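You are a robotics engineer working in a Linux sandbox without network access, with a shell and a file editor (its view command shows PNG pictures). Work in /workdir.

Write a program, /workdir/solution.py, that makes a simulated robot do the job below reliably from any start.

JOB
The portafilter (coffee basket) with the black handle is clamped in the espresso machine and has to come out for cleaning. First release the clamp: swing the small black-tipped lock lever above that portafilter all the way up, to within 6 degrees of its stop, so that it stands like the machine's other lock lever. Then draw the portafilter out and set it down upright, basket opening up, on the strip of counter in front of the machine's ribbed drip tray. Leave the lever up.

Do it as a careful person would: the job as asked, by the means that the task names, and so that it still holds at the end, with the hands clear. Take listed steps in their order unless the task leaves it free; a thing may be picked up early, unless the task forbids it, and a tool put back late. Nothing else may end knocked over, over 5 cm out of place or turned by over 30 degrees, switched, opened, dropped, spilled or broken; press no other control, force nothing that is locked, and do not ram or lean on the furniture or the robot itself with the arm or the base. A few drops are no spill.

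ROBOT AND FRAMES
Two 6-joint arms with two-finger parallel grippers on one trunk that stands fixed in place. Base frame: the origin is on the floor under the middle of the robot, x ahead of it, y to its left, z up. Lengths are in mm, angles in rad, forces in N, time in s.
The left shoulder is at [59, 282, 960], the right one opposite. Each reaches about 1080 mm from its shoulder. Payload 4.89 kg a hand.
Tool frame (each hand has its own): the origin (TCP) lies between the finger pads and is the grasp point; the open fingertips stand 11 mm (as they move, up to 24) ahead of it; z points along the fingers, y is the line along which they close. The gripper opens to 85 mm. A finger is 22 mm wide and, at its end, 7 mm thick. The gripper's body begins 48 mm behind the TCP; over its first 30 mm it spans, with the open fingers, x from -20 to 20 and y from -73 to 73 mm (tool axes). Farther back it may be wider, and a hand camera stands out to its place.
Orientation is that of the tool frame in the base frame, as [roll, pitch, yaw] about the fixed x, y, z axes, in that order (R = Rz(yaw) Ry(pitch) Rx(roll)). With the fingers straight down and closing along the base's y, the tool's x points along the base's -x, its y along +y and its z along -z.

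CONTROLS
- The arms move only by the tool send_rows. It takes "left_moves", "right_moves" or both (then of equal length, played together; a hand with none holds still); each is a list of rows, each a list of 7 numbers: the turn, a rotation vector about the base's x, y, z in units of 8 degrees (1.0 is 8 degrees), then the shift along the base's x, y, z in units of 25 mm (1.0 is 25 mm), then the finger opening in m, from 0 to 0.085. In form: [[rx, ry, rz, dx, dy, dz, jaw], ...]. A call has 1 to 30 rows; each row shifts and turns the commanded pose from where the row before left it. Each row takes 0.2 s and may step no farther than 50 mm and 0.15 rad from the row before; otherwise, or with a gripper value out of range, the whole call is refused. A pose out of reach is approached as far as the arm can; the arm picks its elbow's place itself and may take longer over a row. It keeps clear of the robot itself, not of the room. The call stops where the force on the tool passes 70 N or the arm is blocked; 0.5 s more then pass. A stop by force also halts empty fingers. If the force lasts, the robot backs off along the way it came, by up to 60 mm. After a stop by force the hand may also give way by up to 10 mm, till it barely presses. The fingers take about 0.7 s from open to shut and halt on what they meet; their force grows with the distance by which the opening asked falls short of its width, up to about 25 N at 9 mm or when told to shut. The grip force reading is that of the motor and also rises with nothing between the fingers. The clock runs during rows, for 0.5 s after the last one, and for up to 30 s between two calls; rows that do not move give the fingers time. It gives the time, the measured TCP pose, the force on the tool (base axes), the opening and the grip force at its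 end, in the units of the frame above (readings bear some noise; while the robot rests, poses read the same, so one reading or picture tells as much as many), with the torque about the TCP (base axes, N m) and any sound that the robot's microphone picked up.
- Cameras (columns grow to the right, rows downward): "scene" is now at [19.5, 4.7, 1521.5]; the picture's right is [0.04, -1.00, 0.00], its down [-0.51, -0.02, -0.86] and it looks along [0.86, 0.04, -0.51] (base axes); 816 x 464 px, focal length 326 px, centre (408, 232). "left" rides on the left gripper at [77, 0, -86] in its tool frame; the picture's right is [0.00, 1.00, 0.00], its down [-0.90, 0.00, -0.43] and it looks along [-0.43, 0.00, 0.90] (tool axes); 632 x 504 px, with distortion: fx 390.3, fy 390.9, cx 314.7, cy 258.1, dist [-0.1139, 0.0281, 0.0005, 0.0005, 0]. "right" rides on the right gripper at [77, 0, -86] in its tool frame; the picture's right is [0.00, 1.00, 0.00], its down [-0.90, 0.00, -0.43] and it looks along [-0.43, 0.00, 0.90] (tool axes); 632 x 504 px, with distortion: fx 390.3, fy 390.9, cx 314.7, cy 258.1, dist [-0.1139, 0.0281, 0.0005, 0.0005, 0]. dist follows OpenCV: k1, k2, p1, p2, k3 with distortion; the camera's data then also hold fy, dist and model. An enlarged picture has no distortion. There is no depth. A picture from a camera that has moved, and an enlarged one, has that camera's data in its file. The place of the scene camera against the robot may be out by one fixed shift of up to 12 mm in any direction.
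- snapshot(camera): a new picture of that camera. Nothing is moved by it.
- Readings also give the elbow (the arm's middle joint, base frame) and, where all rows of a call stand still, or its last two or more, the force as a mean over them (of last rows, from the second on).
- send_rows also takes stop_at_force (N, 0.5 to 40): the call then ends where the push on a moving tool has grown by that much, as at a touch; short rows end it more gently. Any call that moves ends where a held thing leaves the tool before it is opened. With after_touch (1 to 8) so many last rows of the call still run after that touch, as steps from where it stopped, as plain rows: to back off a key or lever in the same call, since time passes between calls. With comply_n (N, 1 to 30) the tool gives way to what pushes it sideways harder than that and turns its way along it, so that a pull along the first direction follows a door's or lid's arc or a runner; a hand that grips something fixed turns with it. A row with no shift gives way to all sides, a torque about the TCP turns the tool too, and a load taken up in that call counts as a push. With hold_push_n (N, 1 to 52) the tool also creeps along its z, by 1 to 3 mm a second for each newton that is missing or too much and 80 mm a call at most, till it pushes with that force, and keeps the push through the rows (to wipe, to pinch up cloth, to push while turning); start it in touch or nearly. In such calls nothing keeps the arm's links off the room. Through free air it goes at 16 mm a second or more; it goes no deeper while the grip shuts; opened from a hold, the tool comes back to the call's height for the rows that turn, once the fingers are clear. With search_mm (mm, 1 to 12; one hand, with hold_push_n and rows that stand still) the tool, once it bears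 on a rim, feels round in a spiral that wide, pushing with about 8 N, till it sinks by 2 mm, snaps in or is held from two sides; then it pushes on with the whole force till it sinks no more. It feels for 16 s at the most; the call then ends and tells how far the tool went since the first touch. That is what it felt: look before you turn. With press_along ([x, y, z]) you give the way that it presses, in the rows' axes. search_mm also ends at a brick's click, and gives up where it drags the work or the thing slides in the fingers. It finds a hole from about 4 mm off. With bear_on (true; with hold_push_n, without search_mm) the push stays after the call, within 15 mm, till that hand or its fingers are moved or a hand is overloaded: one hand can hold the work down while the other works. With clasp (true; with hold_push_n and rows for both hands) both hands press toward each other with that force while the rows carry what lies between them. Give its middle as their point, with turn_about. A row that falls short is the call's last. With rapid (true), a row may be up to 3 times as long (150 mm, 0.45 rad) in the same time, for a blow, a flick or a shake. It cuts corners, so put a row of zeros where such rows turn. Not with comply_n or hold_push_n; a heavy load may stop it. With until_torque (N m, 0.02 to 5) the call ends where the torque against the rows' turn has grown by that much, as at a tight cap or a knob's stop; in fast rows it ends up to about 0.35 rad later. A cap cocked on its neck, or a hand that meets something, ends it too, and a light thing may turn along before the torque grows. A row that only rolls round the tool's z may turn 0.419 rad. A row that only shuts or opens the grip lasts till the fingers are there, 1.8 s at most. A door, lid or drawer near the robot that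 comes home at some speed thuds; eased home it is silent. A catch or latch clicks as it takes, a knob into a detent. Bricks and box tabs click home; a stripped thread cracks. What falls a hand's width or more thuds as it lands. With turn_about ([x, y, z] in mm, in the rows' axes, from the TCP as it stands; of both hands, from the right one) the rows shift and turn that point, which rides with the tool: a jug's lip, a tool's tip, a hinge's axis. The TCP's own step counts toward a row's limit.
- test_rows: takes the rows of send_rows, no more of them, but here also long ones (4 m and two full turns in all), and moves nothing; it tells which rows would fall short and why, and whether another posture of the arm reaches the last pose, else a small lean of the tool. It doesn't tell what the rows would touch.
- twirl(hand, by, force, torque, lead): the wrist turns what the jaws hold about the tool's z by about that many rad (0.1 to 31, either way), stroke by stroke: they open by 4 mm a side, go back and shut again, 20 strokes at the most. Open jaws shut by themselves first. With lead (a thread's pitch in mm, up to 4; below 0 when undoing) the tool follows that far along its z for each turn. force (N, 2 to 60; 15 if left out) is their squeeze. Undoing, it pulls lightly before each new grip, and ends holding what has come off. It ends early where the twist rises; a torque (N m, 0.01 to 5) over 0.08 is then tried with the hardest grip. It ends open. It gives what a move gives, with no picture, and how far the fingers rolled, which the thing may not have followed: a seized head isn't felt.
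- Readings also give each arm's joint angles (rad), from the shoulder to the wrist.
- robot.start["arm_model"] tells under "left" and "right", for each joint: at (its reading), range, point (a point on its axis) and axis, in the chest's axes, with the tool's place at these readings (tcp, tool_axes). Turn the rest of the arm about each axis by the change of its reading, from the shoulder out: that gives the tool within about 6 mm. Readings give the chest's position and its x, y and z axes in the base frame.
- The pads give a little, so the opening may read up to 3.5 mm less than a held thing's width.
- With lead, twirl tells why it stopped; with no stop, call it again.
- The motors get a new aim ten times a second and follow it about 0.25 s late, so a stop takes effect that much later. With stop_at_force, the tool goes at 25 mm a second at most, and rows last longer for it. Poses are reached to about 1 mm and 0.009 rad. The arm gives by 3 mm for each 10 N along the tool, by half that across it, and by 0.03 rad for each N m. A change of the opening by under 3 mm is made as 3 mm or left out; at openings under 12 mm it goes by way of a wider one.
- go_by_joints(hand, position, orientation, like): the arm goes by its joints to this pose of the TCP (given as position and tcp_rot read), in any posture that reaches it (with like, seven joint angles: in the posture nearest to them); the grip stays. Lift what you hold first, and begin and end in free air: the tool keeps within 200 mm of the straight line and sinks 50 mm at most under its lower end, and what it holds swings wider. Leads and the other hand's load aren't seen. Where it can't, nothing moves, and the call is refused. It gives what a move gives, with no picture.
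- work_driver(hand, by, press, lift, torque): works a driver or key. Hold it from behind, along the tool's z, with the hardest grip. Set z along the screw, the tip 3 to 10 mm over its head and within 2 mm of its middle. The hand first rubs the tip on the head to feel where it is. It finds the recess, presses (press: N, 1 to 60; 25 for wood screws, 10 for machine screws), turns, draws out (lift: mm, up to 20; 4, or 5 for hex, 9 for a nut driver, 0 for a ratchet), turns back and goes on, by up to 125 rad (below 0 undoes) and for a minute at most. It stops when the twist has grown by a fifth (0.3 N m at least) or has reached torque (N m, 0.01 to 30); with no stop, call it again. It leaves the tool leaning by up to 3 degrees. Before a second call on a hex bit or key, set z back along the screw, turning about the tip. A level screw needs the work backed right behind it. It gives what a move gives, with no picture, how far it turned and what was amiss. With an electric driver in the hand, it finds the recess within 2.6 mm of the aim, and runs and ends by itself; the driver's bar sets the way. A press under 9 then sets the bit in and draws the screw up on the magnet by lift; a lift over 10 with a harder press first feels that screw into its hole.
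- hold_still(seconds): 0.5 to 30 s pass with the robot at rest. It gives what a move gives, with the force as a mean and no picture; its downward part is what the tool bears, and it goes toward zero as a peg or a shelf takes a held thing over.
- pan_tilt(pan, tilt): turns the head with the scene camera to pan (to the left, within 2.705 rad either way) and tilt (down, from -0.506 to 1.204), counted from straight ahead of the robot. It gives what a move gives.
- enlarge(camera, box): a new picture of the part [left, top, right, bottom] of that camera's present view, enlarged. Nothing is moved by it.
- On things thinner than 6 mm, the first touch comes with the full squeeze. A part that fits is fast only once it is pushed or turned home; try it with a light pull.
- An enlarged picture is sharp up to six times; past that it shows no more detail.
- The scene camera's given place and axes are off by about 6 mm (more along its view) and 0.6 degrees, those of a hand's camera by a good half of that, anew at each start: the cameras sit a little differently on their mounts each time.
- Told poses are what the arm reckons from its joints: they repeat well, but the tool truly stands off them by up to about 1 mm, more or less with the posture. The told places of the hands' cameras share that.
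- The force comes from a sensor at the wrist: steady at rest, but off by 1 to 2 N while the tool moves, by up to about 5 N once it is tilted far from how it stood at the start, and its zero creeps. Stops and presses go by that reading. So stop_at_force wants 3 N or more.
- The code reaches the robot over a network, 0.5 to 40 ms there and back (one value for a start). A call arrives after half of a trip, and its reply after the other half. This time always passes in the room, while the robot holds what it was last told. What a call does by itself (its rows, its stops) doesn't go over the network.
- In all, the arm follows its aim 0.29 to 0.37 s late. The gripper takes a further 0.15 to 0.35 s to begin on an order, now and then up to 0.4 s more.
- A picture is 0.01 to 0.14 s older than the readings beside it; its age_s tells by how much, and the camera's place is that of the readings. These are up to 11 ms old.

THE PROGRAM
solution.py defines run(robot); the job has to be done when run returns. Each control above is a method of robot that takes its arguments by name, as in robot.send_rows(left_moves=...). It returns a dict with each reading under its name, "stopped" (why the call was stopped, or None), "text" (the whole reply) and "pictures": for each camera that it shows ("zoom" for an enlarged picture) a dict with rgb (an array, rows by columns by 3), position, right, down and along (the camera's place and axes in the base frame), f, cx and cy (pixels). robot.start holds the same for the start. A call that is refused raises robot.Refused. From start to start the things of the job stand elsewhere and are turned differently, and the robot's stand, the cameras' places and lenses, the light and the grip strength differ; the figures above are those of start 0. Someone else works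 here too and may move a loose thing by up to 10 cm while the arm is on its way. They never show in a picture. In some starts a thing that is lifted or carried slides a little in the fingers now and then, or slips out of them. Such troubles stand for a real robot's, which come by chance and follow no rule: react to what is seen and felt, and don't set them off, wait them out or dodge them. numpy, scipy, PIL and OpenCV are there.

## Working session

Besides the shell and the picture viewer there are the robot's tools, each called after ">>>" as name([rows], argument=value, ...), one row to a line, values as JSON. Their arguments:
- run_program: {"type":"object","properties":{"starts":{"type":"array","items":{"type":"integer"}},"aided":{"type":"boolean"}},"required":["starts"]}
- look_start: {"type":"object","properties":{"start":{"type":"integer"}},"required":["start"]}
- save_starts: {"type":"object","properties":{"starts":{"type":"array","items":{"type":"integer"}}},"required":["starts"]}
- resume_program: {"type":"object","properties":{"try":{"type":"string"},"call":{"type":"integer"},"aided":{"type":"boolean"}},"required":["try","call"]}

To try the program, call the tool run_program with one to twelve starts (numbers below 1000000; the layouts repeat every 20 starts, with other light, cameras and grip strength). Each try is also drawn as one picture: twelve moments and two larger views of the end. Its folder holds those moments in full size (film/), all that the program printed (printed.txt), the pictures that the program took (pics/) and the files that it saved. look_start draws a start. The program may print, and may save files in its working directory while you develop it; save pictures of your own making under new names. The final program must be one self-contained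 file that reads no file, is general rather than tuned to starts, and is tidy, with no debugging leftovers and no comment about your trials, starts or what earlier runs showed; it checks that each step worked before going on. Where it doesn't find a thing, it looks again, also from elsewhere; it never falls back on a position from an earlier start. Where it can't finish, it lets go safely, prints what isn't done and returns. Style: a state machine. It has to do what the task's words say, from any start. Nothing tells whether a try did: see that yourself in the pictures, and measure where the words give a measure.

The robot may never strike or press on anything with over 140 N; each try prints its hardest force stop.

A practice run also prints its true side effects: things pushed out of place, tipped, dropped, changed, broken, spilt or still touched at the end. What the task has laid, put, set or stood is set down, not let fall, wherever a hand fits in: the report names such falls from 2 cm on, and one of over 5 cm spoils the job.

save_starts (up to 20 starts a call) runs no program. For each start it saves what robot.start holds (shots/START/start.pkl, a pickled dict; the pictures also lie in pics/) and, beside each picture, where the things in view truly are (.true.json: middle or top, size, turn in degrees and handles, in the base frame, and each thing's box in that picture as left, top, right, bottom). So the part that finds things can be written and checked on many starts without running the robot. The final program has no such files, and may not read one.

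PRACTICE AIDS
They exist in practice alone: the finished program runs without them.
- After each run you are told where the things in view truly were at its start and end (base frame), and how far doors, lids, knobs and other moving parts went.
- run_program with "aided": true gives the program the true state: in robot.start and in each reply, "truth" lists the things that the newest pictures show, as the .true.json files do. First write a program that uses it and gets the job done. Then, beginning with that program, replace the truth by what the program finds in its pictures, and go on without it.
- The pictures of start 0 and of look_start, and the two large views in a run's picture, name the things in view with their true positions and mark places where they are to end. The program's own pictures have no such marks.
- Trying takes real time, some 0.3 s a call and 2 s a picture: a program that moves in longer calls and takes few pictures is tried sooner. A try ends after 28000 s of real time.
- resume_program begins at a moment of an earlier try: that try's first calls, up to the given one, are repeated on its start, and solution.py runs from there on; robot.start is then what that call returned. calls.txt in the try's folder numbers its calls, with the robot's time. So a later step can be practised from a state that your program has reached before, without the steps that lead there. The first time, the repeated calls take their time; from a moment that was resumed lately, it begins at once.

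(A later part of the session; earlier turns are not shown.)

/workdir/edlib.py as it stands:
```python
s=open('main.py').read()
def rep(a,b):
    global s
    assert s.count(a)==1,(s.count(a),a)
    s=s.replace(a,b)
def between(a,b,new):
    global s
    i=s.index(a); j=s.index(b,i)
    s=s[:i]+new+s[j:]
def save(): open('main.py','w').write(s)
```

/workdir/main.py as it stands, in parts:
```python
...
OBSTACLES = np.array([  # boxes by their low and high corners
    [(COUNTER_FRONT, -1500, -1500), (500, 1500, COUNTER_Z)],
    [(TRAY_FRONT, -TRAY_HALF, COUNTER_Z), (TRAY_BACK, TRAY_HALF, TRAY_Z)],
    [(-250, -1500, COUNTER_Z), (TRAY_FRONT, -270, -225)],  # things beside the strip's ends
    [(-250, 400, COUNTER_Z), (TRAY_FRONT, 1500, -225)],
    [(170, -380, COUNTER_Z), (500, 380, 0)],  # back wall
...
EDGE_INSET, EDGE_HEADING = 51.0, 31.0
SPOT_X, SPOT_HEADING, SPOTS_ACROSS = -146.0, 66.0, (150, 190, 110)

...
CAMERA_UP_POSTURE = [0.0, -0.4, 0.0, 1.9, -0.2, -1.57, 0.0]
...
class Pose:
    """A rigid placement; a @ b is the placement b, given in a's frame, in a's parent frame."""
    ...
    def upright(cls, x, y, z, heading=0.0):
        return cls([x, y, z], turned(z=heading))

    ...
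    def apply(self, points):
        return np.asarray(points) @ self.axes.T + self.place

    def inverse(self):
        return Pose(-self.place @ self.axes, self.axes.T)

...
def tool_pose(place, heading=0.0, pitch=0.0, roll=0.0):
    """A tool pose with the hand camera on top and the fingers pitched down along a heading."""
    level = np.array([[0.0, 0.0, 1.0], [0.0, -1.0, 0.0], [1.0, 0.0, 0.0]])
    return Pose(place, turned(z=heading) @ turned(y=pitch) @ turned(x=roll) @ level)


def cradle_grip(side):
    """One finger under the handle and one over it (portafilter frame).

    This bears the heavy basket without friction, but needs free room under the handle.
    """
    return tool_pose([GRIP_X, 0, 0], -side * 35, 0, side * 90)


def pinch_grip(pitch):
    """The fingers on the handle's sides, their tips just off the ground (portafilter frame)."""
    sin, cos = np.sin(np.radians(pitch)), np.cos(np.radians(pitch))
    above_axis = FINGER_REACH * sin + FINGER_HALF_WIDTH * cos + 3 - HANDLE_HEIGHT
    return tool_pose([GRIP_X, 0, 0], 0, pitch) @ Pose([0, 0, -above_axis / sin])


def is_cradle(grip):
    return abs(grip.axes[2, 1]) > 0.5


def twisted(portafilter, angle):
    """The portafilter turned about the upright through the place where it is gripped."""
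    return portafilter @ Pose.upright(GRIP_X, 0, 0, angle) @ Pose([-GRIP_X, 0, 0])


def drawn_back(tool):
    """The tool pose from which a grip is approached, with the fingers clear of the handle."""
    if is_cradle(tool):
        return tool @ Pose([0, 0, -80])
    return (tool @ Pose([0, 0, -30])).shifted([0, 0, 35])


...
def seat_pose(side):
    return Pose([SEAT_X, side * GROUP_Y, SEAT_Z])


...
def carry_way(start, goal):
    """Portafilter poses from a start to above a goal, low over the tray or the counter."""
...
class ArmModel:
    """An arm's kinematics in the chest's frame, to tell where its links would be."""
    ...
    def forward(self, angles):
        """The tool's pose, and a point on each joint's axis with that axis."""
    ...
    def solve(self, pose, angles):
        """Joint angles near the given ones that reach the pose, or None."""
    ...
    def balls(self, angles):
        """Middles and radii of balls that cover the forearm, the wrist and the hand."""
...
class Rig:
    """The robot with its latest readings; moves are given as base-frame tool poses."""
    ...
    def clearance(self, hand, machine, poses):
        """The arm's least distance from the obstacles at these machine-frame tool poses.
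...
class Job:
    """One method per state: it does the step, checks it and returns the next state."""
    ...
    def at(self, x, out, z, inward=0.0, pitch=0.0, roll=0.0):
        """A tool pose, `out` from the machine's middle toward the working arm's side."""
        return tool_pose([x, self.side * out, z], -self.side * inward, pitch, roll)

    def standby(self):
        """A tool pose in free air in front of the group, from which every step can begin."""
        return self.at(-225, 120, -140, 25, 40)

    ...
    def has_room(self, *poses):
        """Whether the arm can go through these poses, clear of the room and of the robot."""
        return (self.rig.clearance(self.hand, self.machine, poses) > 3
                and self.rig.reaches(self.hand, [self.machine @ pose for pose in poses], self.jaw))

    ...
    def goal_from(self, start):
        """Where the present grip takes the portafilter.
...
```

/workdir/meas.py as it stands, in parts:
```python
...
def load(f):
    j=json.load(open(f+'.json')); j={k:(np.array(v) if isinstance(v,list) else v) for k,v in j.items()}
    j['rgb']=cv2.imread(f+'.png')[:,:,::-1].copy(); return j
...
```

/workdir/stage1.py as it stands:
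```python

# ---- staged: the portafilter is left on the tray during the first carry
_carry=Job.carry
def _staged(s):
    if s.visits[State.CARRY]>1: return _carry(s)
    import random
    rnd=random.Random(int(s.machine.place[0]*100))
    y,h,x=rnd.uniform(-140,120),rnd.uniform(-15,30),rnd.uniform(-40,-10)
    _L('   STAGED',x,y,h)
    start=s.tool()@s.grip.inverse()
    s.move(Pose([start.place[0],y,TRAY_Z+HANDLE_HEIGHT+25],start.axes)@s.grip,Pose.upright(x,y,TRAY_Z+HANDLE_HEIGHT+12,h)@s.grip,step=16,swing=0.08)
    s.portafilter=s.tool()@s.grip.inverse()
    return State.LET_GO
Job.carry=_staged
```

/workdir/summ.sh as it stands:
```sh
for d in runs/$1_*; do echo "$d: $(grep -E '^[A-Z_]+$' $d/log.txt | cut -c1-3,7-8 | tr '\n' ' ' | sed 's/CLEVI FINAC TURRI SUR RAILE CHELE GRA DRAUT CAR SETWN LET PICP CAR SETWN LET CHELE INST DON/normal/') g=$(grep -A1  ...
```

```bash
cd /workdir && cat t9.py; ls shots | head -30; cat > t11.py <<'EOF'
from main import *
import pickle
np.set_printoptions(precision=2,suppress=True,linewidth=200)
class R: pass
r=R(); r.start=pickle.load(open('shots/0/start.pkl','rb'))
rig=Rig(r); j=Job(r); j.side=-1; j.spots=[150]; j.grip=cradle_grip(-1)
arm=ArmModel(r.start['arm_model']['right'])
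for ox in (623,673,723):
  for oy in (10,60,110):
    m=Pose.upright(ox,oy,1315)
    chest=m.inverse()@Pose(r.start['chest position'],np.transpose(r.start['chest axes']))
    f=Pose.upright(-42,150,-246,31)
    a=np.array(CAMERA_UP_POSTURE)
    for p in (j.at(-245,170,-50,15,5),j.standby(),f@tool_pose([-160,0,72],pitch=25)):
        a=arm.solve(chest.inverse()@p,a)
    rig.readings['right_joint angles']=a
    g=j.goal_from(f); way=[p@j.grip for p in (f,*carry_way(f,g),g)]
    way=[drawn_back(way[0])]+way
    print(ox,oy,a,[round(rig.clearance('right',m,way[:i+1]),1) for i in range(len(way))])
EOF
python3 t11.py
```

```text
import pickle,types,time
from main import *
np.set_printoptions(precision=2,suppress=True,linewidth=200)
s=pickle.load(open('shots/4/start.pkl','rb'))
arm=ArmModel(s['arm_model']['right'])
def ev(O,pose,q):
    chest=Pose([-O[0],-O[1],960-1315])
    q=arm.solve(chest.inverse()@pose,np.array(q,float))
    if q is None: return None
    m,r=arm.balls(q); m=chest.apply(m)[:-4,None]; r=r[:-4]
    g=np.linalg.norm(m-np.clip(m,OBSTACLES[:,0],OBSTACLES[:,1]),axis=2)-r[:,None]
    return q,round(g.min()),int(g.min(axis=0).argmin()),chest.apply(arm.forward(q)[1][4:6]).round().tolist()
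if __name__=='__main__':
  for O in ((623,10),(623,110),(723,10),(723,110)):
    print(O)
    for n,p in (('seat',seat_pose(-1)),('out',Pose([-32,-125,-224])),('spot55',Pose.upright(-146,150,-315,55))):
        print('  flipped',n,ev(O,p@tool_pose([-72,0,7],0,38),[.5,-.4,0,1.9,-.2,-1.8,0]))
        print('  natural',n,ev(O,p@tool_pose([-72,0,7],0,38,180),[.5,0,0,1.9,3,1.3,0]))
0
1
10
11
12
13
14
15
16
17
18
19
2
3
4
5
6
7
8
9
623 10 [ 0.78  0.15  0.    1.54 -0.33 -1.79  0.1 ] [np.float64(22.5), np.float64(11.4), np.float64(11.4), np.float64(11.4), np.float64(11.4), np.float64(0.3)]
623 60 [ 0.86  0.27  0.    1.4  -0.36 -1.86  0.14] [np.float64(22.5), np.float64(11.4), np.float64(11.4), np.float64(11.4), np.float64(11.4), np.float64(3.2)]
623 110 [ 0.93  0.38  0.    1.24 -0.41 -1.92  0.17] [np.float64(22.5), np.float64(11.4), np.float64(11.4), np.float64(11.4), np.float64(11.4), np.float64(8.6)]
673 10 [ 0.7   0.21  0.    1.47 -0.33 -1.72  0.07] [np.float64(22.5), np.float64(11.4), np.float64(11.4), np.float64(11.4), np.float64(11.4), np.float64(0.9)]
673 60 [ 0.78  0.32  0.    1.33 -0.37 -1.79  0.1 ] [np.float64(22.5), np.float64(11.4), np.float64(11.4), np.float64(11.4), np.float64(11.4), np.float64(0.6)]
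673 110 [ 0.85  0.43  0.    1.17 -0.42 -1.85  0.14] [np.float64(22.5), np.float64(11.4), np.float64(11.4), np.float64(11.4), np.float64(11.4), np.float64(3.7)]
723 10 [ 0.64  0.28  0.    1.38 -0.35 -1.66  0.04] [np.float64(22.5), np.float64(11.4), np.float64(11.4), np.float64(11.4), np.float64(11.4), np.float64(3.0)]
723 60 [ 0.72  0.39  0.    1.24 -0.39 -1.73  0.07] [np.float64(22.5), np.float64(11.4), np.float64(11.4), np.float64(11.4), np.float64(11.4), np.float64(0.3)]
723 110 [ 0.78  0.5   0.    1.07 -0.45 -1.79  0.1 ] [np.float64(22.5), np.float64(11.4), np.float64(11.4), np.float64(11.4), np.float64(11.4), np.float64(1.1)]
```

```bash
cd /workdir && cat > t12.py <<'EOF'
from main import *
import pickle
np.set_printoptions(precision=0,suppress=True,linewidth=200)
s=pickle.load(open('shots/0/start.pkl','rb'))
arm=ArmModel(s['arm_model']['right'])
for ox in (623,673,723):
  for oy in (10,110):
    m=Pose.upright(ox,oy,1315)
    chest=m.inverse()@Pose(s['chest position'],np.transpose(s['chest axes']))
    a=np.array(CAMERA_UP_POSTURE)
    print(ox,oy)
    for n,p in (('seat',seat_pose(-1)@cradle_grip(-1)),('tray',Pose.upright(-40,150,-231,31)@cradle_grip(-1)),('above',Pose.upright(-172,150,-231,31)@cradle_grip(-1)),('edge',Pose.upright(-172,150,-315,31)@cradle_grip(-1)),('back',drawn_back(Pose.upright(-172,150,-315,31)@cradle_grip(-1))),('pinch',Pose.upright(-172,150,-315,31)@pinch_grip(25)),('spot',Pose.upright(-146,150,-315,66)@pinch_grip(25))):
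        a=arm.solve(chest.inverse()@p,a)
        b,r=arm.balls(a); b=chest.apply(b)[:,None]
        g=np.linalg.norm(b-np.clip(b,OBSTACLES[:,0],OBSTACLES[:,1]),axis=2)-r[:,None]
        g=g[:-6]
        i,k=np.unravel_index(g.argmin(),g.shape)
        print('   ',n,round(g.min(),1),'ball',i,b[i,0],'obst',k,'joints',*chest.apply(arm.forward(a)[1][3:6]),p.apply([0,0,-242]))
EOF
python3 t12.py
```

```text
623 10
    seat 45.0 ball 39 [-134. -200. -125.] obst 7 joints [-593. -426.   69.] [-214. -390.  -25.] [-225. -264.  -25.] [-225. -264. -125.]
    tray 32.8 ball 39 [-173.  -17. -231.] obst 1 joints [-475. -381.   58.] [-165. -234. -131.] [-219. -120. -131.] [-219. -119. -231.]
    above 53.8 ball 9 [-279. -224. -131.] obst 2 joints [-555. -416.   70.] [-279. -224. -131.] [-352. -119. -131.] [-351. -119. -231.]
    edge 0.3 ball 9 [-279. -224. -215.] obst 2 joints [-505. -381.   63.] [-279. -224. -215.] [-351. -120. -215.] [-351. -119. -315.]
    back 23.5 ball 9 [-328. -307. -215.] obst 2 joints [-569. -425.   70.] [-328. -307. -215.] [-384. -193. -215.] [-384. -193. -315.]
    pinch 102.1 ball 39 [-359.   37. -257.] obst 0 joints [-510. -338.   57.] [-315.  -47. -121.] [-421.   23. -121.] [-446.  -15. -210.]
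    spot 23.9 ball 39 [-235.  -50. -257.] obst 0 joints [-485. -385.   60.] [-174. -234. -124.] [-229. -120. -124.] [-276. -142. -210.]
623 110
    seat 45.0 ball 39 [-134. -200. -125.] obst 7 joints [-539. -514.   69.] [-182. -383.  -25.] [-226. -264.  -25.] [-225. -264. -125.]
    tray 32.7 ball 39 [-173.  -17. -231.] obst 1 joints [-433. -429.   37.] [-145. -223. -131.] [-219. -120. -131.] [-219. -119. -231.]
    above 58.1 ball 9 [-260. -208. -131.] obst 2 joints [-499. -454.   58.] [-260. -208. -131.] [-352. -119. -131.] [-351. -119. -231.]
    edge 8.6 ball 9 [-260. -208. -215.] obst 2 joints [-465. -419.   44.] [-260. -208. -215.] [-351. -120. -215.] [-351. -119. -315.]
    back -4.4 ball 9 [-300. -288. -215.] obst 2 joints [-507. -471.   62.] [-300. -288. -215.] [-384. -193. -215.] [-384. -193. -315.]
    pinch 102.1 ball 39 [-359.   37. -257.] obst 0 joints [-480. -354.   23.] [-312.  -31. -122.] [-424.   28. -122.] [-446.  -15. -210.]
    spot 23.9 ball 39 [-235.  -50. -257.] obst 0 joints [-445. -431.   41.] [-162. -215. -121.] [-239. -114. -121.] [-276. -142. -210.]
673 10
    seat 45.0 ball 39 [-134. -200. -125.] obst 7 joints [-594. -421.   70.] [-215. -390.  -25.] [-225. -264.  -25.] [-225. -264. -125.]
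    tray 32.8 ball 39 [-173.  -17. -231.] obst 1 joints [-492. -371.   48.] [-170. -237. -131.] [-219. -120. -131.] [-219. -119. -231.]
    above 54.2 ball 9 [-287. -229. -131.] obst 2 joints [-578. -401.   68.] [-287. -229. -131.] [-351. -119. -131.] [-351. -119. -231.]
    edge 0.9 ball 9 [-286. -229. -215.] obst 2 joints [-529. -372.   58.] [-286. -229. -215.] [-351. -120. -215.] [-351. -119. -315.]
    back 31.7 ball 9 [-336. -310. -215.] obst 2 joints [-587. -412.   69.] [-336. -310. -215.] [-384. -193. -215.] [-384. -193. -315.]
    pinch 102.1 ball 39 [-359.   37. -257.] obst 0 joints [-543. -333.   53.] [-320.  -61. -120.] [-418.   20. -120.] [-446.  -15. -210.]
    spot 23.9 ball 39 [-235.  -50. -257.] obst 0 joints [-500. -375.   51.] [-177. -238. -125.] [-227. -121. -125.] [-276. -142. -210.]
673 110
    seat 45.0 ball 39 [-134. -200. -125.] obst 7 joints [-550. -502.   64.] [-187. -385.  -25.] [-226. -264.  -25.] [-225. -264. -125.]
    tray 32.7 ball 39 [-173.  -17. -231.] obst 1 joints [-454. -420.   24.] [-151. -227. -131.] [-219. -120. -131.] [-219. -119. -231.]
    above 55.5 ball 9 [-267. -215. -131.] obst 2 joints [-527. -444.   52.] [-267. -215. -131.] [-352. -119. -131.] [-351. -119. -231.]
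    edge 3.7 ball 9 [-267. -215. -215.] obst 2 joints [-493. -414.   36.] [-267. -215. -215.] [-351. -120. -215.] [-351. -119. -315.]
    back 3.8 ball 9 [-308. -295. -215.] obst 2 joints [-534. -463.   57.] [-308. -295. -215.] [-384. -193. -215.] [-384. -193. -315.]
    pinch 102.1 ball 39 [-359.   37. -257.] obst 0 joints [-510. -353.   18.] [-314.  -43. -121.] [-422.   24. -121.] [-446.  -15. -210.]
    spot 23.9 ball 39 [-235.  -50. -257.] obst 0 joints [-466. -423.   29.] [-165. -221. -122.] [-236. -115. -122.] [-276. -142. -210.]
723 10
    seat 45.0 ball 39 [-134. -200. -125.] obst 7 joints [-597. -418.   65.] [-216. -390.  -25.] [-225. -264.  -25.] [-225. -264. -125.]
    tray 32.8 ball 39 [-173.  -17. -231.] obst 1 joints [-507. -364.   35.] [-174. -238. -131.] [-219. -120. -131.] [-219. -119. -231.]
    above 55.3 ball 9 [-293. -232. -131.] obst 2 joints [-597. -388.   63.] [-293. -232. -131.] [-351. -119. -131.] [-351. -119. -231.]
    edge 3.0 ball 9 [-293. -233. -215.] obst 2 joints [-550. -364.   50.] [-293. -233. -215.] [-351. -120. -215.] [-351. -119. -315.]
    back 38.1 ball 9 [-343. -313. -215.] obst 2 joints [-602. -402.   65.] [-343. -313. -215.] [-384. -193. -215.] [-384. -193. -315.]
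    pinch 102.1 ball 39 [-359.   37. -257.] obst 0 joints [-572. -327.   47.] [-325.  -72. -120.] [-416.   16. -119.] [-446.  -15. -210.]
    spot 24.0 ball 39 [-235.  -50. -257.] obst 0 joints [-513. -366.   38.] [-180. -242. -126.] [-224. -123. -126.] [-276. -142. -210.]
723 110
    seat 45.0 ball 39 [-134. -200. -125.] obst 7 joints [-559. -493.   55.] [-190. -386.  -25.] [-226. -264.  -25.] [-225. -264. -125.]
    tray 32.7 ball 39 [-173.  -17. -231.] obst 1 joints [-474. -413.    7.] [-156. -230. -131.] [-219. -120. -131.] [-219. -119. -231.]
    above 54.2 ball 9 [-274. -220. -131.] obst 2 joints [-551. -435.   44.] [-274. -220. -131.] [-352. -119. -131.] [-351. -119. -231.]
    edge 1.1 ball 9 [-273. -220. -215.] obst 2 joints [-518. -409.   26.] [-273. -220. -215.] [-351. -120. -215.] [-351. -119. -315.]
    back 11.1 ball 9 [-315. -300. -215.] obst 2 joints [-559. -455.   50.] [-315. -300. -215.] [-384. -193. -215.] [-384. -193. -315.]
    pinch 102.1 ball 39 [-359.   37. -257.] obst 0 joints [-539. -351.   10.] [-318.  -55. -120.] [-419.   21. -120.] [-446.  -15. -210.]
    spot 23.9 ball 39 [-235.  -50. -257.] obst 0 joints [-484. -415.   13.] [-169. -226. -123.] [-234. -117. -123.] [-276. -142. -210.]
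```

View /workdir/runs/026_start110/film/07_70s.png

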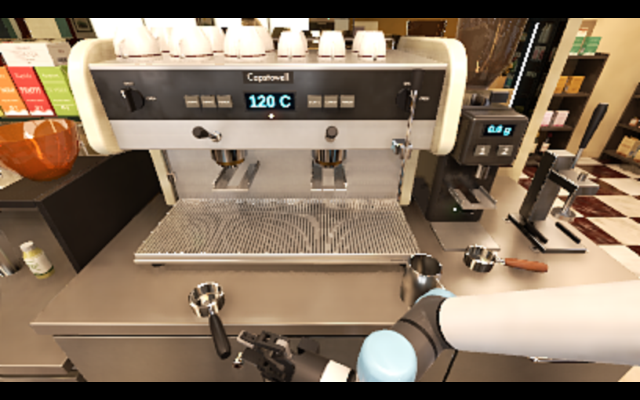

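```bash
cd /workdir && python3 - <<'EOF'
import json,glob
seen=set()
for f in glob.glob('shots/*/pics/*.true.json')+glob.glob('shots/*/*.true.json'):
    d=json.load(open(f))
    d=d if isinstance(d,list) else d.get('things',d)
    for t in d:
        n=t.get('name')
        if n not in seen and any(k in n for k in ('edge','jug','black porta','goal')):
            seen.add(n); print(f,t)
EOF
```

```text
shots/3/pics/000_scene.true.json {'name': 'black portafilter', 'centre': [681.0, -15.0, 1187.0], 'size': [73.0, 188.0, 34.0], 'yaw': -90.0, 'tilt': 0, 'foot_top_z': [1170.0, 1203.0], 'box': [478, 138, 511, 179]}
shots/3/pics/000_scene.true.json {'name': 'coffee station edge', 'top': [515.0, 130.0, 980.0], 'size': [840.0, 110.0], 'yaw': -90.0}
```

```bash
cd /workdir && sed -i 's/-146.0, 66.0, (150, 190, 110)/-146.0, 66.0, (205, 245, 170)/' main.py && grep -n SPOTS_ACROSS main.py | head -1 && sed -i 's/\[150\]/[205]/; s/-42,150/-42,205/; s/round(rig.clearance(\(.*\)),1) for/int(rig.clearance(\1)) for/' t11.py && python3 t11.py && sed -i 's/,150,/,205,/g' t12.py && python3 t12.py | cut -c1-60 | paste - - - - - - - - | sed 's/ball[^o]*obst/o/g' && cat main.py devtail.py stage1.py > solution.py
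```

```text
46:SPOT_X, SPOT_HEADING, SPOTS_ACROSS = -146.0, 66.0, (205, 245, 170)
623 10 [ 0.87  0.28  0.    1.39 -0.37 -1.87  0.14] [23, 11, 11, 11, 11, 11]
623 60 [ 0.93  0.39  0.    1.23 -0.42 -1.92  0.17] [23, 11, 11, 11, 11, 11]
623 110 [ 0.99  0.52  0.    1.04 -0.49 -1.97  0.2 ] [23, 11, 11, 11, 11, 11]
673 10 [ 0.79  0.33  0.    1.31 -0.38 -1.8   0.11] [23, 11, 11, 11, 11, 11]
673 60 [ 0.86  0.45  0.    1.15 -0.43 -1.86  0.14] [23, 11, 11, 11, 11, 11]
673 110 [ 0.92  0.57  0.    0.96 -0.5  -1.91  0.16] [23, 11, 11, 11, 11, 11]
723 10 [ 0.72  0.4   0.    1.22 -0.4  -1.74  0.08] [23, 11, 11, 11, 11, 11]
723 60 [ 0.79  0.51  0.    1.05 -0.45 -1.8   0.11] [23, 11, 11, 11, 11, 11]
723 110 [ 0.85  0.64  0.    0.85 -0.54 -1.85  0.13] [23, 11, 11, 11, 11, 11]
623 10	    seat 45.0 o 7 joints [-59	    tray 32.9 o 1 joints [-45	    above 78.0 o 0 joints [-5	    edge 29.8 o 0 joints [-48	    back 12.4 o 2 joints [-531	    pinch 102.1 o 0 joints [-	    spot 23.9 o 0 joints [-46
623 110	    seat 45.0 o 7 joints [-53	    tray 32.8 o 1 joints [-41	    above 78.0 o 0 joints [-4	    edge 29.8 o 0 joints [-45	    back 7.2 o 2 joints [-485.	    pinch 102.1 o 0 joints [-	    spot 23.9 o 0 joints [-42
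673 10	    seat 45.0 o 7 joints [-59	    tray 32.8 o 1 joints [-47	    above 78.0 o 0 joints [-5	    edge 29.8 o 0 joints [-50	    back 18.3 o 2 joints [-555	    pinch 102.1 o 0 joints [-	    spot 23.9 o 0 joints [-48
673 110	    seat 45.0 o 7 joints [-55	    tray 32.8 o 1 joints [-43	    above 78.0 o 0 joints [-5	    edge 29.8 o 0 joints [-47	    back 7.4 o 2 joints [-513.	    pinch 102.1 o 0 joints [-	    spot 23.9 o 0 joints [-44
723 10	    seat 45.0 o 7 joints [-59	    tray 32.8 o 1 joints [-48	    above 78.0 o 0 joints [-5	    edge 29.8 o 0 joints [-53	    back 24.1 o 2 joints [-577	    pinch 102.1 o 0 joints [-	    spot 24.0 o 0 joints [-49
723 110	    seat 45.0 o 7 joints [-55	    tray 32.8 o 1 joints [-45	    above 78.0 o 0 joints [-5	    edge 29.9 o 0 joints [-50	    back 9.6 o 2 joints [-540.	    pinch 102.1 o 0 joints [-	    spot 23.9 o 0 joints [-46
```

>>> run_program(starts=[91,100,86,110])

```text
start 91: the program ran to its end; ended at 161 s after 88 calls; force stops 0; side effects: none; picture: runs/030_start91/film.png
truly, at the start (base frame, mm): right group lock lever middle [677.0, -15.0, 1287.0], turned to 55.0 degrees (shut 0.0, open 55.0); black portafilter middle [731.0, -15.0, 1187.0], turned -90.0 degrees; coffee station edge top [565.0, 130.0, 980.0], turned -90.0 degrees; steam wand middle [678.0, -170.0, 1370.0], slid to 0.0 (shut 0.0, open 105.0); left group lock lever middle [674.0, 235.0, 1336.0], turned to 0.0 degrees (shut 0.0, open 55.0); steam knob middle [715.0, -170.0, 1395.0], turned to 0.0 degrees (shut 0.0, open 90.0); right flush key middle [721.0, -48.0, 1390.0], slid to -0.0 (shut 0.0, open 4.0); left flush key middle [721.0, 202.0, 1390.0], slid to -0.0 (shut 0.0, open 4.0); right long key middle [721.0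, -15.0, 1390.0], slid to -0.0 (shut 0.0, open 4.0); left long key middle [721.0, 235.0, 1390.0], slid to -0.0 (shut 0.0, open 4.0); right short key middle [721.0, 18.0, 1390.0], slid to -0.0 (shut 0.0, open 4.0); left short key middle [721.0, 268.0, 1390.0], slid to -0.0 (shut 0.0, open 4.0); espresso cup middle [799.0, -105.0, 1486.0], turned 180.0 degrees; hot water knob middle [716.0, 390.0, 1395.0], turned to 0.0 degrees (shut 0.0, open 90.0); cappuccino cup middle [799.0, 170.0, 1491.0], turned 180.0 degrees; espresso cup middle [799.0, -18.0, 1486.0], turned 180.0 degrees
truly, at the end (base frame, mm): right group lock lever middle [674.0, -15.0, 1336.0], turned to 0.0 degrees (shut 0.0, open 55.0); black portafilter middle [553.0, 261.0, 997.0], turned -24.0 degrees; coffee station edge top [565.0, 130.0, 980.0], turned -90.0 degrees; steel milk jug middle [559.0, -226.0, 1030.0], turned 20.0 degrees; steam wand middle [678.0, -170.0, 1370.0], slid to 0.0 (shut 0.0, open 105.0); steam knob middle [715.0, -170.0, 1395.0], turned to 0.0 degrees (shut 0.0, open 90.0); right flush key middle [721.0, -48.0, 1390.0], slid to -0.0 (shut 0.0, open 4.0); grinder single dose key middle [785.0, -392.0, 1260.0], slid to -0.0 (shut 0.0, open 4.0); wooden portafilter middle [670.0, -422.0, 997.0], turned -15.0 degrees; right long key middle [721.0, -15.0, 1390.0], slid to -0.0 (shut 0.0, open 4.0); right group piston middle [790.0, -15.0, 1234.0], slid to 0.0 (shut 0.0, open 28.0); right short key middle [721.0, 18.0, 1390.0], slid to -0.0 (shut 0.0, open 4.0); grinder double dose key middle [785.0, -448.0, 1260.0], slid to -0.0 (shut 0.0, open 4.0); espresso cup middle [799.0, -105.0, 1486.0], turned 180.0 degrees; bean hopper gate middle [839.0, -420.0, 1376.0], slid to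 35.0 (shut 0.0, open 35.0); hot water knob middle [716.0, 390.0, 1395.0], turned to 0.0 degrees (shut 0.0, open 90.0)
truly, parts that move: right group lock lever turns from 0 (shut) to 55 (open) degrees: 55 at the start, -0 to 55 on the way, 0 at the end; steam wand slides from 0 (shut) to 105 (open) mm: 0 at the start, 0 to 0 on the way, 0 at the end; left group lock lever turns from 0 (shut) to 55 (open) degrees: 0 at the start, 0 to 0 on the way, 0 at the end; steam knob turns from 0 (shut) to 90 (open) degrees: 0 at the start, 0 to 0 on the way, 0 at the end; right flush key slides from 0 (shut) to 4 (open) mm: -0 at the start, -0 to -0 on the way, -0 at the end; left flush key slides from 0 (shut) to 4 (open) mm: -0 at the start, -0 to -0 on the way, -0 at the end; right long key slides from 0 (shut) to 4 (open) mm: -0 at the start, -0 to -0 on the way, -0 at the end; left long key slides from 0 (shut) to 4 (open) mm: -0 at the start, -0 to -0 on the way, -0 at the end

start 100: the program ran to its end; ended at 163 s after 89 calls; force stops 0; side effects: none; picture: runs/030_start100/film.png
truly, at the start (base frame, mm): right group lock lever middle [627.0, -115.0, 1287.0], turned to 55.0 degrees (shut 0.0, open 55.0); black portafilter middle [681.0, -115.0, 1187.0], turned -90.0 degrees; coffee station edge top [515.0, 30.0, 980.0], turned -90.0 degrees; left group lock lever middle [624.0, 135.0, 1336.0], turned to 0.0 degrees (shut 0.0, open 55.0); hot water knob middle [665.0, 290.0, 1395.0], turned to 0.0 degrees (shut 0.0, open 90.0); left short key middle [671.0, 168.0, 1390.0], slid to -0.0 (shut 0.0, open 4.0); left long key middle [671.0, 135.0, 1390.0], slid to -0.0 (shut 0.0, open 4.0); left group piston middle [740.0, 135.0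, 1234.0], slid to 0.0 (shut 0.0, open 28.0); left flush key middle [671.0, 102.0, 1390.0], slid to -0.0 (shut 0.0, open 4.0); steam wand middle [628.0, -270.0, 1370.0], slid to 0.0 (shut 0.0, open 105.0); cappuccino cup middle [749.0, 300.0, 1491.0], turned -180.0 degrees; steam knob middle [665.0, -270.0, 1395.0], turned to 0.0 degrees (shut 0.0, open 90.0); cappuccino cup middle [749.0, 185.0, 1491.0], turned -180.0 degrees; right flush key middle [671.0, -148.0, 1390.0], slid to -0.0 (shut 0.0, open 4.0); right long key middle [671.0, -115.0, 1390.0], slid to -0.0 (shut 0.0, open 4.0); right short key middle [671.0, -82.0, 1390.0], slid to -0.0 (shut 0.0, open 4.0)
truly, at the end (base frame, mm): right group lock lever middle [624.0, -115.0, 1336.0], turned to 0.0 degrees (shut 0.0, open 55.0); black portafilter middle [503.0, 160.0, 997.0], turned -24.0 degrees; coffee station edge top [515.0, 30.0, 980.0], turned -90.0 degrees; steel milk jug middle [509.0, -326.0, 1030.0], turned 20.0 degrees; steam wand middle [628.0, -270.0, 1370.0], slid to 0.0 (shut 0.0, open 105.0); steam knob middle [665.0, -270.0, 1395.0], turned to 0.0 degrees (shut 0.0, open 90.0); right flush key middle [671.0, -148.0, 1390.0], slid to -0.0 (shut 0.0, open 4.0); grinder single dose key middle [735.0, -492.0, 1260.0], slid to -0.0 (shut 0.0, open 4.0); right long key middle [671.0, -115.0, 1390.0], slid to -0.0 (shut 0.0, open 4.0); right group piston middle [740.0, -115.0, 1234.0], slid to 0.0 (shut 0.0, open 28.0); right short key middle [671.0, -82.0, 1390.0], slid to -0.0 (shut 0.0, open 4.0); grinder double dose key middle [735.0, -548.0, 1260.0], slid to -0.0 (shut 0.0, open 4.0); hot water knob middle [665.0, 290.0, 1395.0], turned to 0.0 degrees (shut 0.0, open 90.0); wooden portafilter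 middle [620.0, -652.0, 997.0], turned -15.0 degrees; espresso cup middle [749.0, -205.0, 1486.0], turned -180.0 degrees; bean hopper gate middle [790.0, -520.0, 1376.0], slid to 35.0 (shut 0.0, open 35.0)
truly, parts that move: right group lock lever turns from 0 (shut) to 55 (open) degrees: 55 at the start, -0 to 55 on the way, 0 at the end; left group lock lever turns from 0 (shut) to 55 (open) degrees: 0 at the start, 0 to 0 on the way, 0 at the end; hot water knob turns from 0 (shut) to 90 (open) degrees: 0 at the start, 0 to 0 on the way, 0 at the end; left short key slides from 0 (shut) to 4 (open) mm: -0 at the start, -0 to -0 on the way, -0 at the end; left long key slides from 0 (shut) to 4 (open) mm: -0 at the start, -0 to -0 on the way, -0 at the end; left group piston slides from 0 (shut) to 28 (open) mm: 0 at the start, 0 to 0 on the way, 0 at the end; left flush key slides from 0 (shut) to 4 (open) mm: -0 at the start, -0 to -0 on the way, -0 at the end; steam wand slides from 0 (shut) to 105 (open) mm: 0 at the start, 0 to 0 on the way, 0 at the end

start 86: the program ran to its end; ended at 160 s after 88 calls; force stops 0; side effects: none; picture: runs/030_start86/film.png
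truly, at the start (base frame, mm): right group lock lever middle [577.0, -115.0, 1287.0], turned to 55.0 degrees (shut 0.0, open 55.0); black portafilter middle [631.0, -115.0, 1187.0], turned -90.0 degrees; coffee station edge top [465.0, 30.0, 980.0], turned -90.0 degrees; left group lock lever middle [574.0, 135.0, 1336.0], turned to 0.0 degrees (shut 0.0, open 55.0); hot water knob middle [616.0, 290.0, 1395.0], turned to 0.0 degrees (shut 0.0, open 90.0); left short key middle [621.0, 168.0, 1390.0], slid to -0.0 (shut 0.0, open 4.0); left group piston middle [690.0, 135.0, 1234.0], slid to 0.0 (shut 0.0, open 28.0); left long key middle [621.0, 135.0, 1390.0], slid to -0.0 (shut 0.0, open 4.0); left flush key middle [621.0, 102.0, 1390.0], slid to -0.0 (shut 0.0, open 4.0); steam wand middle [578.0, -270.0, 1370.0], slid to 0.0 (shut 0.0, open 105.0); right flush key middle [621.0, -148.0, 1390.0], slid to -0.0 (shut 0.0, open 4.0); steam knob middle [615.0, -270.0, 1395.0], turned to 0.0 degrees (shut 0.0, open 90.0); right long key middle [621.0, -115.0, 1390.0], slid to -0.0 (shut 0.0, open 4.0); right short key middle [621.0, -82.0, 1390.0], slid to -0.0 (shut 0.0, open 4.0); cappuccino cup middle [699.0, 300.0, 1491.0], turned 180.0 degrees; cappuccino cup middle [699.0, 185.0, 1491.0], turned 180.0 degrees
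truly, at the end (base frame, mm): right group lock lever middle [574.0, -115.0, 1336.0], turned to 0.0 degrees (shut 0.0, open 55.0); black portafilter middle [452.0, 160.0, 997.0], turned -24.0 degrees; coffee station edge top [465.0, 30.0, 980.0], turned -90.0 degrees; steel milk jug middle [459.0, -326.0, 1030.0], turned 20.0 degrees; steam wand middle [578.0, -270.0, 1370.0], slid to 0.0 (shut 0.0, open 105.0); steam knob middle [615.0, -270.0, 1395.0], turned to 0.0 degrees (shut 0.0, open 90.0); right flush key middle [621.0, -148.0, 1390.0], slid to -0.0 (shut 0.0, open 4.0); grinder single dose key middle [685.0, -492.0, 1260.0], slid to -0.0 (shut 0.0, open 4.0); right long key middle [621.0, -115.0, 1390.0], slid to -0.0 (shut 0.0, open 4.0); right group piston middle [690.0, -115.0, 1234.0], slid to 0.0 (shut 0.0, open 28.0); hot water knob middle [616.0, 290.0, 1395.0], turned to 0.0 degrees (shut 0.0, open 90.0); right short key middle [621.0, -82.0, 1390.0], slid to -0.0 (shut 0.0, open 4.0); grinder double dose key middle [685.0, -548.0, 1260.0], slid to -0.0 (shut 0.0, open 4.0); left group lock lever middle [574.0, 135.0, 1336.0], turned to 0.0 degrees (shut 0.0, open 55.0); espresso cup middle [699.0, -205.0, 1486.0], turned 180.0 degrees; bean hopper gate middle [739.0, -520.0, 1376.0], slid to 35.0 (shut 0.0, open 35.0)
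truly, parts that move: right group lock lever turns from 0 (shut) to 55 (open) degrees: 55 at the start, -0 to 55 on the way, 0 at the end; left group lock lever turns from 0 (shut) to 55 (open) degrees: 0 at the start, 0 to 0 on the way, 0 at the end; hot water knob turns from 0 (shut) to 90 (open) degrees: 0 at the start, 0 to 0 on the way, 0 at the end; left short key slides from 0 (shut) to 4 (open) mm: -0 at the start, -0 to -0 on the way, -0 at the end; left group piston slides from 0 (shut) to 28 (open) mm: 0 at the start, 0 to 0 on the way, 0 at the end; left long key slides from 0 (shut) to 4 (open) mm: -0 at the start, -0 to -0 on the way, -0 at the end; left flush key slides from 0 (shut) to 4 (open) mm: -0 at the start, -0 to -0 on the way, -0 at the end; steam wand slides from 0 (shut) to 105 (open) mm: 0 at the start, 0 to 0 on the way, 0 at the end

start 110: the program ran to its end; ended at 156 s after 88 calls; force stops 0; side effects: none; picture: runs/030_start110/film.png
truly, at the start (base frame, mm): right group lock lever middle [577.0, -15.0, 1287.0], turned to 55.0 degrees (shut 0.0, open 55.0); black portafilter middle [631.0, -15.0, 1187.0], turned -90.0 degrees; coffee station edge top [465.0, 130.0, 980.0], turned -90.0 degrees; steam wand middle [578.0, -170.0, 1370.0], slid to 0.0 (shut 0.0, open 105.0); steam knob middle [615.0, -170.0, 1395.0], turned to 0.0 degrees (shut 0.0, open 90.0); left group lock lever middle [574.0, 235.0, 1336.0], turned to 0.0 degrees (shut 0.0, open 55.0); right flush key middle [621.0, -48.0, 1390.0], slid to -0.0 (shut 0.0, open 4.0); left flush key middle [621.0, 202.0, 1390.0], slid to -0.0 (shut 0.0, open 4.0); right long key middle [621.0, -15.0, 1390.0], slid to -0.0 (shut 0.0, open 4.0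); left long key middle [621.0, 235.0, 1390.0], slid to -0.0 (shut 0.0, open 4.0); left short key middle [621.0, 268.0, 1390.0], slid to -0.0 (shut 0.0, open 4.0); right short key middle [621.0, 18.0, 1390.0], slid to -0.0 (shut 0.0, open 4.0); espresso cup middle [699.0, -105.0, 1486.0], turned 180.0 degrees; hot water knob middle [616.0, 390.0, 1395.0], turned to 0.0 degrees (shut 0.0, open 90.0); left group piston middle [690.0, 235.0, 1234.0], slid to 0.0 (shut 0.0, open 28.0); right group piston middle [690.0, -15.0, 1207.0], slid to 27.7 (shut 0.0, open 28.0)
truly, at the end (base frame, mm): right group lock lever middle [574.0, -15.0, 1336.0], turned to 0.0 degrees (shut 0.0, open 55.0); black portafilter middle [453.0, 263.0, 997.0], turned -24.0 degrees; coffee station edge top [465.0, 130.0, 980.0], turned -90.0 degrees; steel milk jug middle [459.0, -226.0, 1030.0], turned 20.0 degrees; steam wand middle [578.0, -170.0, 1370.0], slid to 0.0 (shut 0.0, open 105.0); steam knob middle [615.0, -170.0, 1395.0], turned to 0.0 degrees (shut 0.0, open 90.0); right flush key middle [621.0, -48.0, 1390.0], slid to -0.0 (shut 0.0, open 4.0); grinder single dose key middle [685.0, -392.0, 1260.0], slid to -0.0 (shut 0.0, open 4.0); hot water knob middle [616.0, 390.0, 1395.0], turned to 0.0 degrees (shut 0.0, open 90.0); right long key middle [621.0, -15.0, 1390.0], slid to -0.0 (shut 0.0, open 4.0); left group lock lever middle [574.0, 235.0, 1336.0], turned to 0.0 degrees (shut 0.0, open 55.0); right group piston middle [690.0, -15.0, 1234.0], slid to 0.0 (shut 0.0, open 28.0); wooden portafilter middle [570.0, -471.0, 997.0], turned -15.0 degrees; right short key middle [621.0, 18.0, 1390.0], slid to -0.0 (shut 0.0, open 4.0); grinder double dose key middle [685.0,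 -448.0, 1260.0], slid to -0.0 (shut 0.0, open 4.0); left short key middle [621.0, 268.0, 1390.0], slid to -0.0 (shut 0.0, open 4.0)
truly, parts that move: right group lock lever turns from 0 (shut) to 55 (open) degrees: 55 at the start, 0 to 55 on the way, 0 at the end; steam wand slides from 0 (shut) to 105 (open) mm: 0 at the start, 0 to 0 on the way, 0 at the end; steam knob turns from 0 (shut) to 90 (open) degrees: 0 at the start, 0 to 0 on the way, 0 at the end; left group lock lever turns from 0 (shut) to 55 (open) degrees: 0 at the start, 0 to 0 on the way, 0 at the end; right flush key slides from 0 (shut) to 4 (open) mm: -0 at the start, -0 to -0 on the way, -0 at the end; left flush key slides from 0 (shut) to 4 (open) mm: -0 at the start, -0 to -0 on the way, -0 at the end; right long key slides from 0 (shut) to 4 (open) mm: -0 at the start, -0 to -0 on the way, -0 at the end; left long key slides from 0 (shut) to 4 (open) mm: -0 at the start, -0 to -0 on the way, -0 at the end
```

```bash
cd /workdir && bash summ.sh 030 | cut -c1-190; cat > ed3.py <<'EOF'
import edlib as e
e.between("# The portafilter (its own frame), and how","\n\n# ------",'''# The portafilter (its own frame) and the hand's grips on it.
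HANDLE_PROFILE = [(-153.0, 9.6), (-140.0, 13.1), (-110.0, 12.7), (-70.0, 11.1), (-52.5, 6.3)]
HANDLE_MIDDLE, HANDLE_HEIGHT, RIM_Z = -105.0, 20.0, 14.0
GRIP_X, GRIP_WIDTHS = -94.0, (17.0, 33.0)
PINCHES = [(pitch, twist) for twist in (0, 15, -15, 35, -35)  # the tool's angles to the handle
           for pitch in (25, 42, 55) if pitch > 25 or twist == 0]

# Where the portafilter is stood (machine frame): first at an edge, then along the strip.
CARRY_HEIGHT = 15.0
EDGE_INSET, EDGE_HEADING = 51.0, 31.0
SPOT_X, SPOT_HEADING, SPOTS_ACROSS = -146.0, 66.0, (205, 245, 170)

# The robot.
JAW_OPEN, JAW_OFF_HANDLE, JAW_AROUND_HANDLE, JAW_EMPTY, JAW_SHUT = 85.0, 70.0, 50.0, 4.0, 0.0
FINGER_REACH, FINGER_HALF_WIDTH = 24.0, 11.0
WRIST_BEHIND_TCP, LINK_RADIUS = 242.0, 45.0
HAND_BALLS = np.array([  # middles (tool frame) and radii of balls that cover the hand
    (0, 32, 8, 15), (0, -32, 8, 15), (0, 45, -55, 20), (0, -45, -55, 20),
    (0, 0, -100, 38), (76, 0, -100, 24)])
CAMERA_UP_POSTURE = [0.0, -0.4, 0.0, 1.9, -0.2, -1.57, 0.0]  # joint angles (rad)
HAND_MOUNT_SPREAD = [3.0, 3.0, 7.0, 0.35, 0.35, 0.35]  # a hand camera's likely shift and turn

# Limits.
LEVER_TOLERANCE = 3.0
LEVER_FORCES = (12, 25, 40)  # N, for one attempt after the other
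MIN_SUPPORT = 0.45  # the share of an outline that has to lie on a picture's edges
MAX_VISITS = 12  # to any one state
''')
e.rep('''    def goal_from(self, start):
        """Where the present grip takes the portafilter.
''','''    def goal_from(self, start, grip):
        """Where a grip takes the portafilter.
''')
e.rep("cradled = is_cradle(self.grip)","cradled = is_cradle(grip)")
e.rep("self.goal = self.goal_from(start)","self.goal = self.goal_from(start, self.grip)")
e.rep('''        for self.grip, twist in cradles + [(pinch_grip(pitch), twist) for pitch, twist in PINCHES]:
            start, goal = twisted(found, twist), self.goal_from(found)
            way = [pose @ self.grip for pose in (start, *carry_way(start, goal), goal)]
            if self.has_room(drawn_back(way[0]), *way):
                self.jaw = JAW_AROUND_HANDLE + abs(twist)
                if is_cradle(self.grip):
''','''        for grip, twist in cradles + [(pinch_grip(pitch), twist) for pitch, twist in PINCHES]:
            start, goal = twisted(found, twist), self.goal_from(found, grip)
            way = [pose @ grip for pose in (start, *carry_way(start, goal), goal)]
            if self.has_room(drawn_back(way[0]), *way):
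                self.grip, self.jaw = grip, JAW_AROUND_HANDLE + abs(twist)
                if is_cradle(grip):
''')
e.rep('''"""Measure the lever's angle from above, where its knob stands out against the light band."""''','''"""Measure the lever's angle from above, where the light band lies behind its knob."""''')
e.save()
EOF
python3 ed3.py && python3 - <<'EOF'
import ast,re
s=open('/workdir/main.py').read(); t=ast.parse(s)
names=[n.id for a in t.body if isinstance(a,ast.Assign) for x in a.targets for n in ast.walk(x) if isinstance(n,ast.Name)]
names+=[n.name for n in ast.walk(t) if isinstance(n,(ast.FunctionDef,ast.ClassDef))]
print('used once:',[n for n in names if len(re.findall(r'\b'+n+r'\b',s,flags=re.I if n.islower() else 0))<2])
print('long:',[i+1 for i,l in enumerate(s.split('\n')) if len(l)>100])
print(re.findall(r'open\(|pickle|truth|print\(.*',s))
EOF
sed -n 14,68p main.py; cp main.py solution.py
```

```text
runs/030_start100: CLEVI FINAC TURRI SUR RAILE CHELE GRA DRAUT CAR LET CHELE INST PICP CAR SETWN LET PICP CAR SETWN LET PICP CAR SETWN LET CHELE INST DON  g= g 19.7 reach=0 lost=0 Pose([ 672
runs/030_start110: CLEVI FINAC TURRI SUR RAILE CHELE GRA DRAUT CAR LET CHELE INST PICP CAR SETWN LET PICP CAR SETWN LET PICP CAR SETWN LET CHELE INST DON  g= g 38.5 reach=0 lost=0 Pose([ 621
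runs/030_start86: CLEVI FINAC TURRI SUR RAILE CHELE GRA DRAUT CAR LET CHELE INST PICP CAR SETWN LET PICP CAR SETWN LET PICP CAR SETWN LET CHELE INST DON  g= g 25.7 reach=0 lost=0 Pose([ 622.
runs/030_start91: CLEVI FINAC TURRI SUR RAILE CHELE GRA DRAUT CAR LET CHELE INST PICP CAR SETWN LET PICP CAR SETWN LET PICP CAR SETWN LET CHELE INST DON  g= g 37.7 reach=0 lost=0 Pose([ 723.
used once: ['run', '__matmul__']
long: []
['print(f"The hand isn\'t clear: {trouble}")', 'print(f"Not done: {\', \'.join(undone)}; {reason}.")']
import numpy as np
from scipy.spatial.transform import Rotation

# The espresso machine and the counter it stands on (machine frame).
PANEL_X, PANEL_HALF, PANEL_LOW, PANEL_HIGH = 5.0, 345.0, 35.7, 135.2
KEY_X, KEY_Z, KEYS_HALF_WIDTH, KEY_HALF_HEIGHT = -5.0, 76.0, 47.3, 11.4
GROUP_Y = 125.0
LEVER_DOWN, LEVER_UP = -31.2, 23.8
KNOB_PROFILE = [(-58.8, 7.1), (-87.9, 11.5), (-99.5, 7.6)]
SEAT_X, SEAT_Z, OFF_SHELF_X = 67.0, -124.8, -40.0
TRAY_Z, TRAY_FRONT, TRAY_BACK, TRAY_HALF = -266.0, -93.0, 187.0, 352.0
COUNTER_Z, COUNTER_FRONT = -335.0, -223.0
OBSTACLES = np.array([  # boxes by their low and high corners
    [(COUNTER_FRONT, -1500, -1500), (500, 1500, COUNTER_Z)],
    [(TRAY_FRONT, -TRAY_HALF, COUNTER_Z), (TRAY_BACK, TRAY_HALF, TRAY_Z)],
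    [(-250, -1500, COUNTER_Z), (TRAY_FRONT, -270, -225)],  # things beside the strip's ends
    [(-250, 400, COUNTER_Z), (TRAY_FRONT, 1500, -225)],
    [(170, -380, COUNTER_Z), (500, 380, 0)],  # back wall
    [(-18, -400, -40), (500, 400, 210)],  # head
    [(18, -172, -152), (190, 172, 0)],  # groups and shelves
    [(-59, -294, -170), (0, -266, 150)],  # steam wand
    [(-97, -138, 0), (0, -112, 50)],  # right lever, raised
    [(-97, 112, 0), (0, 138, 50)]])  # left lever, raised

# The portafilter (its own frame) and the hand's grips on it.
HANDLE_PROFILE = [(-153.0, 9.6), (-140.0, 13.1), (-110.0, 12.7), (-70.0, 11.1), (-52.5, 6.3)]
HANDLE_MIDDLE, HANDLE_HEIGHT, RIM_Z = -105.0, 20.0, 14.0
GRIP_X, GRIP_WIDTHS = -94.0, (17.0, 33.0)
PINCHES = [(pitch, twist) for twist in (0, 15, -15, 35, -35)  # the tool's angles to the handle
           for pitch in (25, 42, 55) if pitch > 25 or twist == 0]

# Where the portafilter is stood (machine frame): first at an edge, then along the strip.
CARRY_HEIGHT = 15.0
EDGE_INSET, EDGE_HEADING = 51.0, 31.0
SPOT_X, SPOT_HEADING, SPOTS_ACROSS = -146.0, 66.0, (205, 245, 170)

# The robot.
JAW_OPEN, JAW_OFF_HANDLE, JAW_AROUND_HANDLE, JAW_EMPTY, JAW_SHUT = 85.0, 70.0, 50.0, 4.0, 0.0
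FINGER_REACH, FINGER_HALF_WIDTH = 24.0, 11.0
WRIST_BEHIND_TCP, LINK_RADIUS = 242.0, 45.0
HAND_BALLS = np.array([  # middles (tool frame) and radii of balls that cover the hand
    (0, 32, 8, 15), (0, -32, 8, 15), (0, 45, -55, 20), (0, -45, -55, 20),
    (0, 0, -100, 38), (76, 0, -100, 24)])
CAMERA_UP_POSTURE = [0.0, -0.4, 0.0, 1.9, -0.2, -1.57, 0.0]  # joint angles (rad)
HAND_MOUNT_SPREAD = [3.0, 3.0, 7.0, 0.35, 0.35, 0.35]  # a hand camera's likely shift and turn

# Limits.
LEVER_TOLERANCE = 3.0
LEVER_FORCES = (12, 25, 40)  # N, for one attempt after the other
MIN_SUPPORT = 0.45  # the share of an outline that has to lie on a picture's edges
MAX_VISITS = 12  # to any one state


# ---------------------------------------------------------------------------- geometry
```

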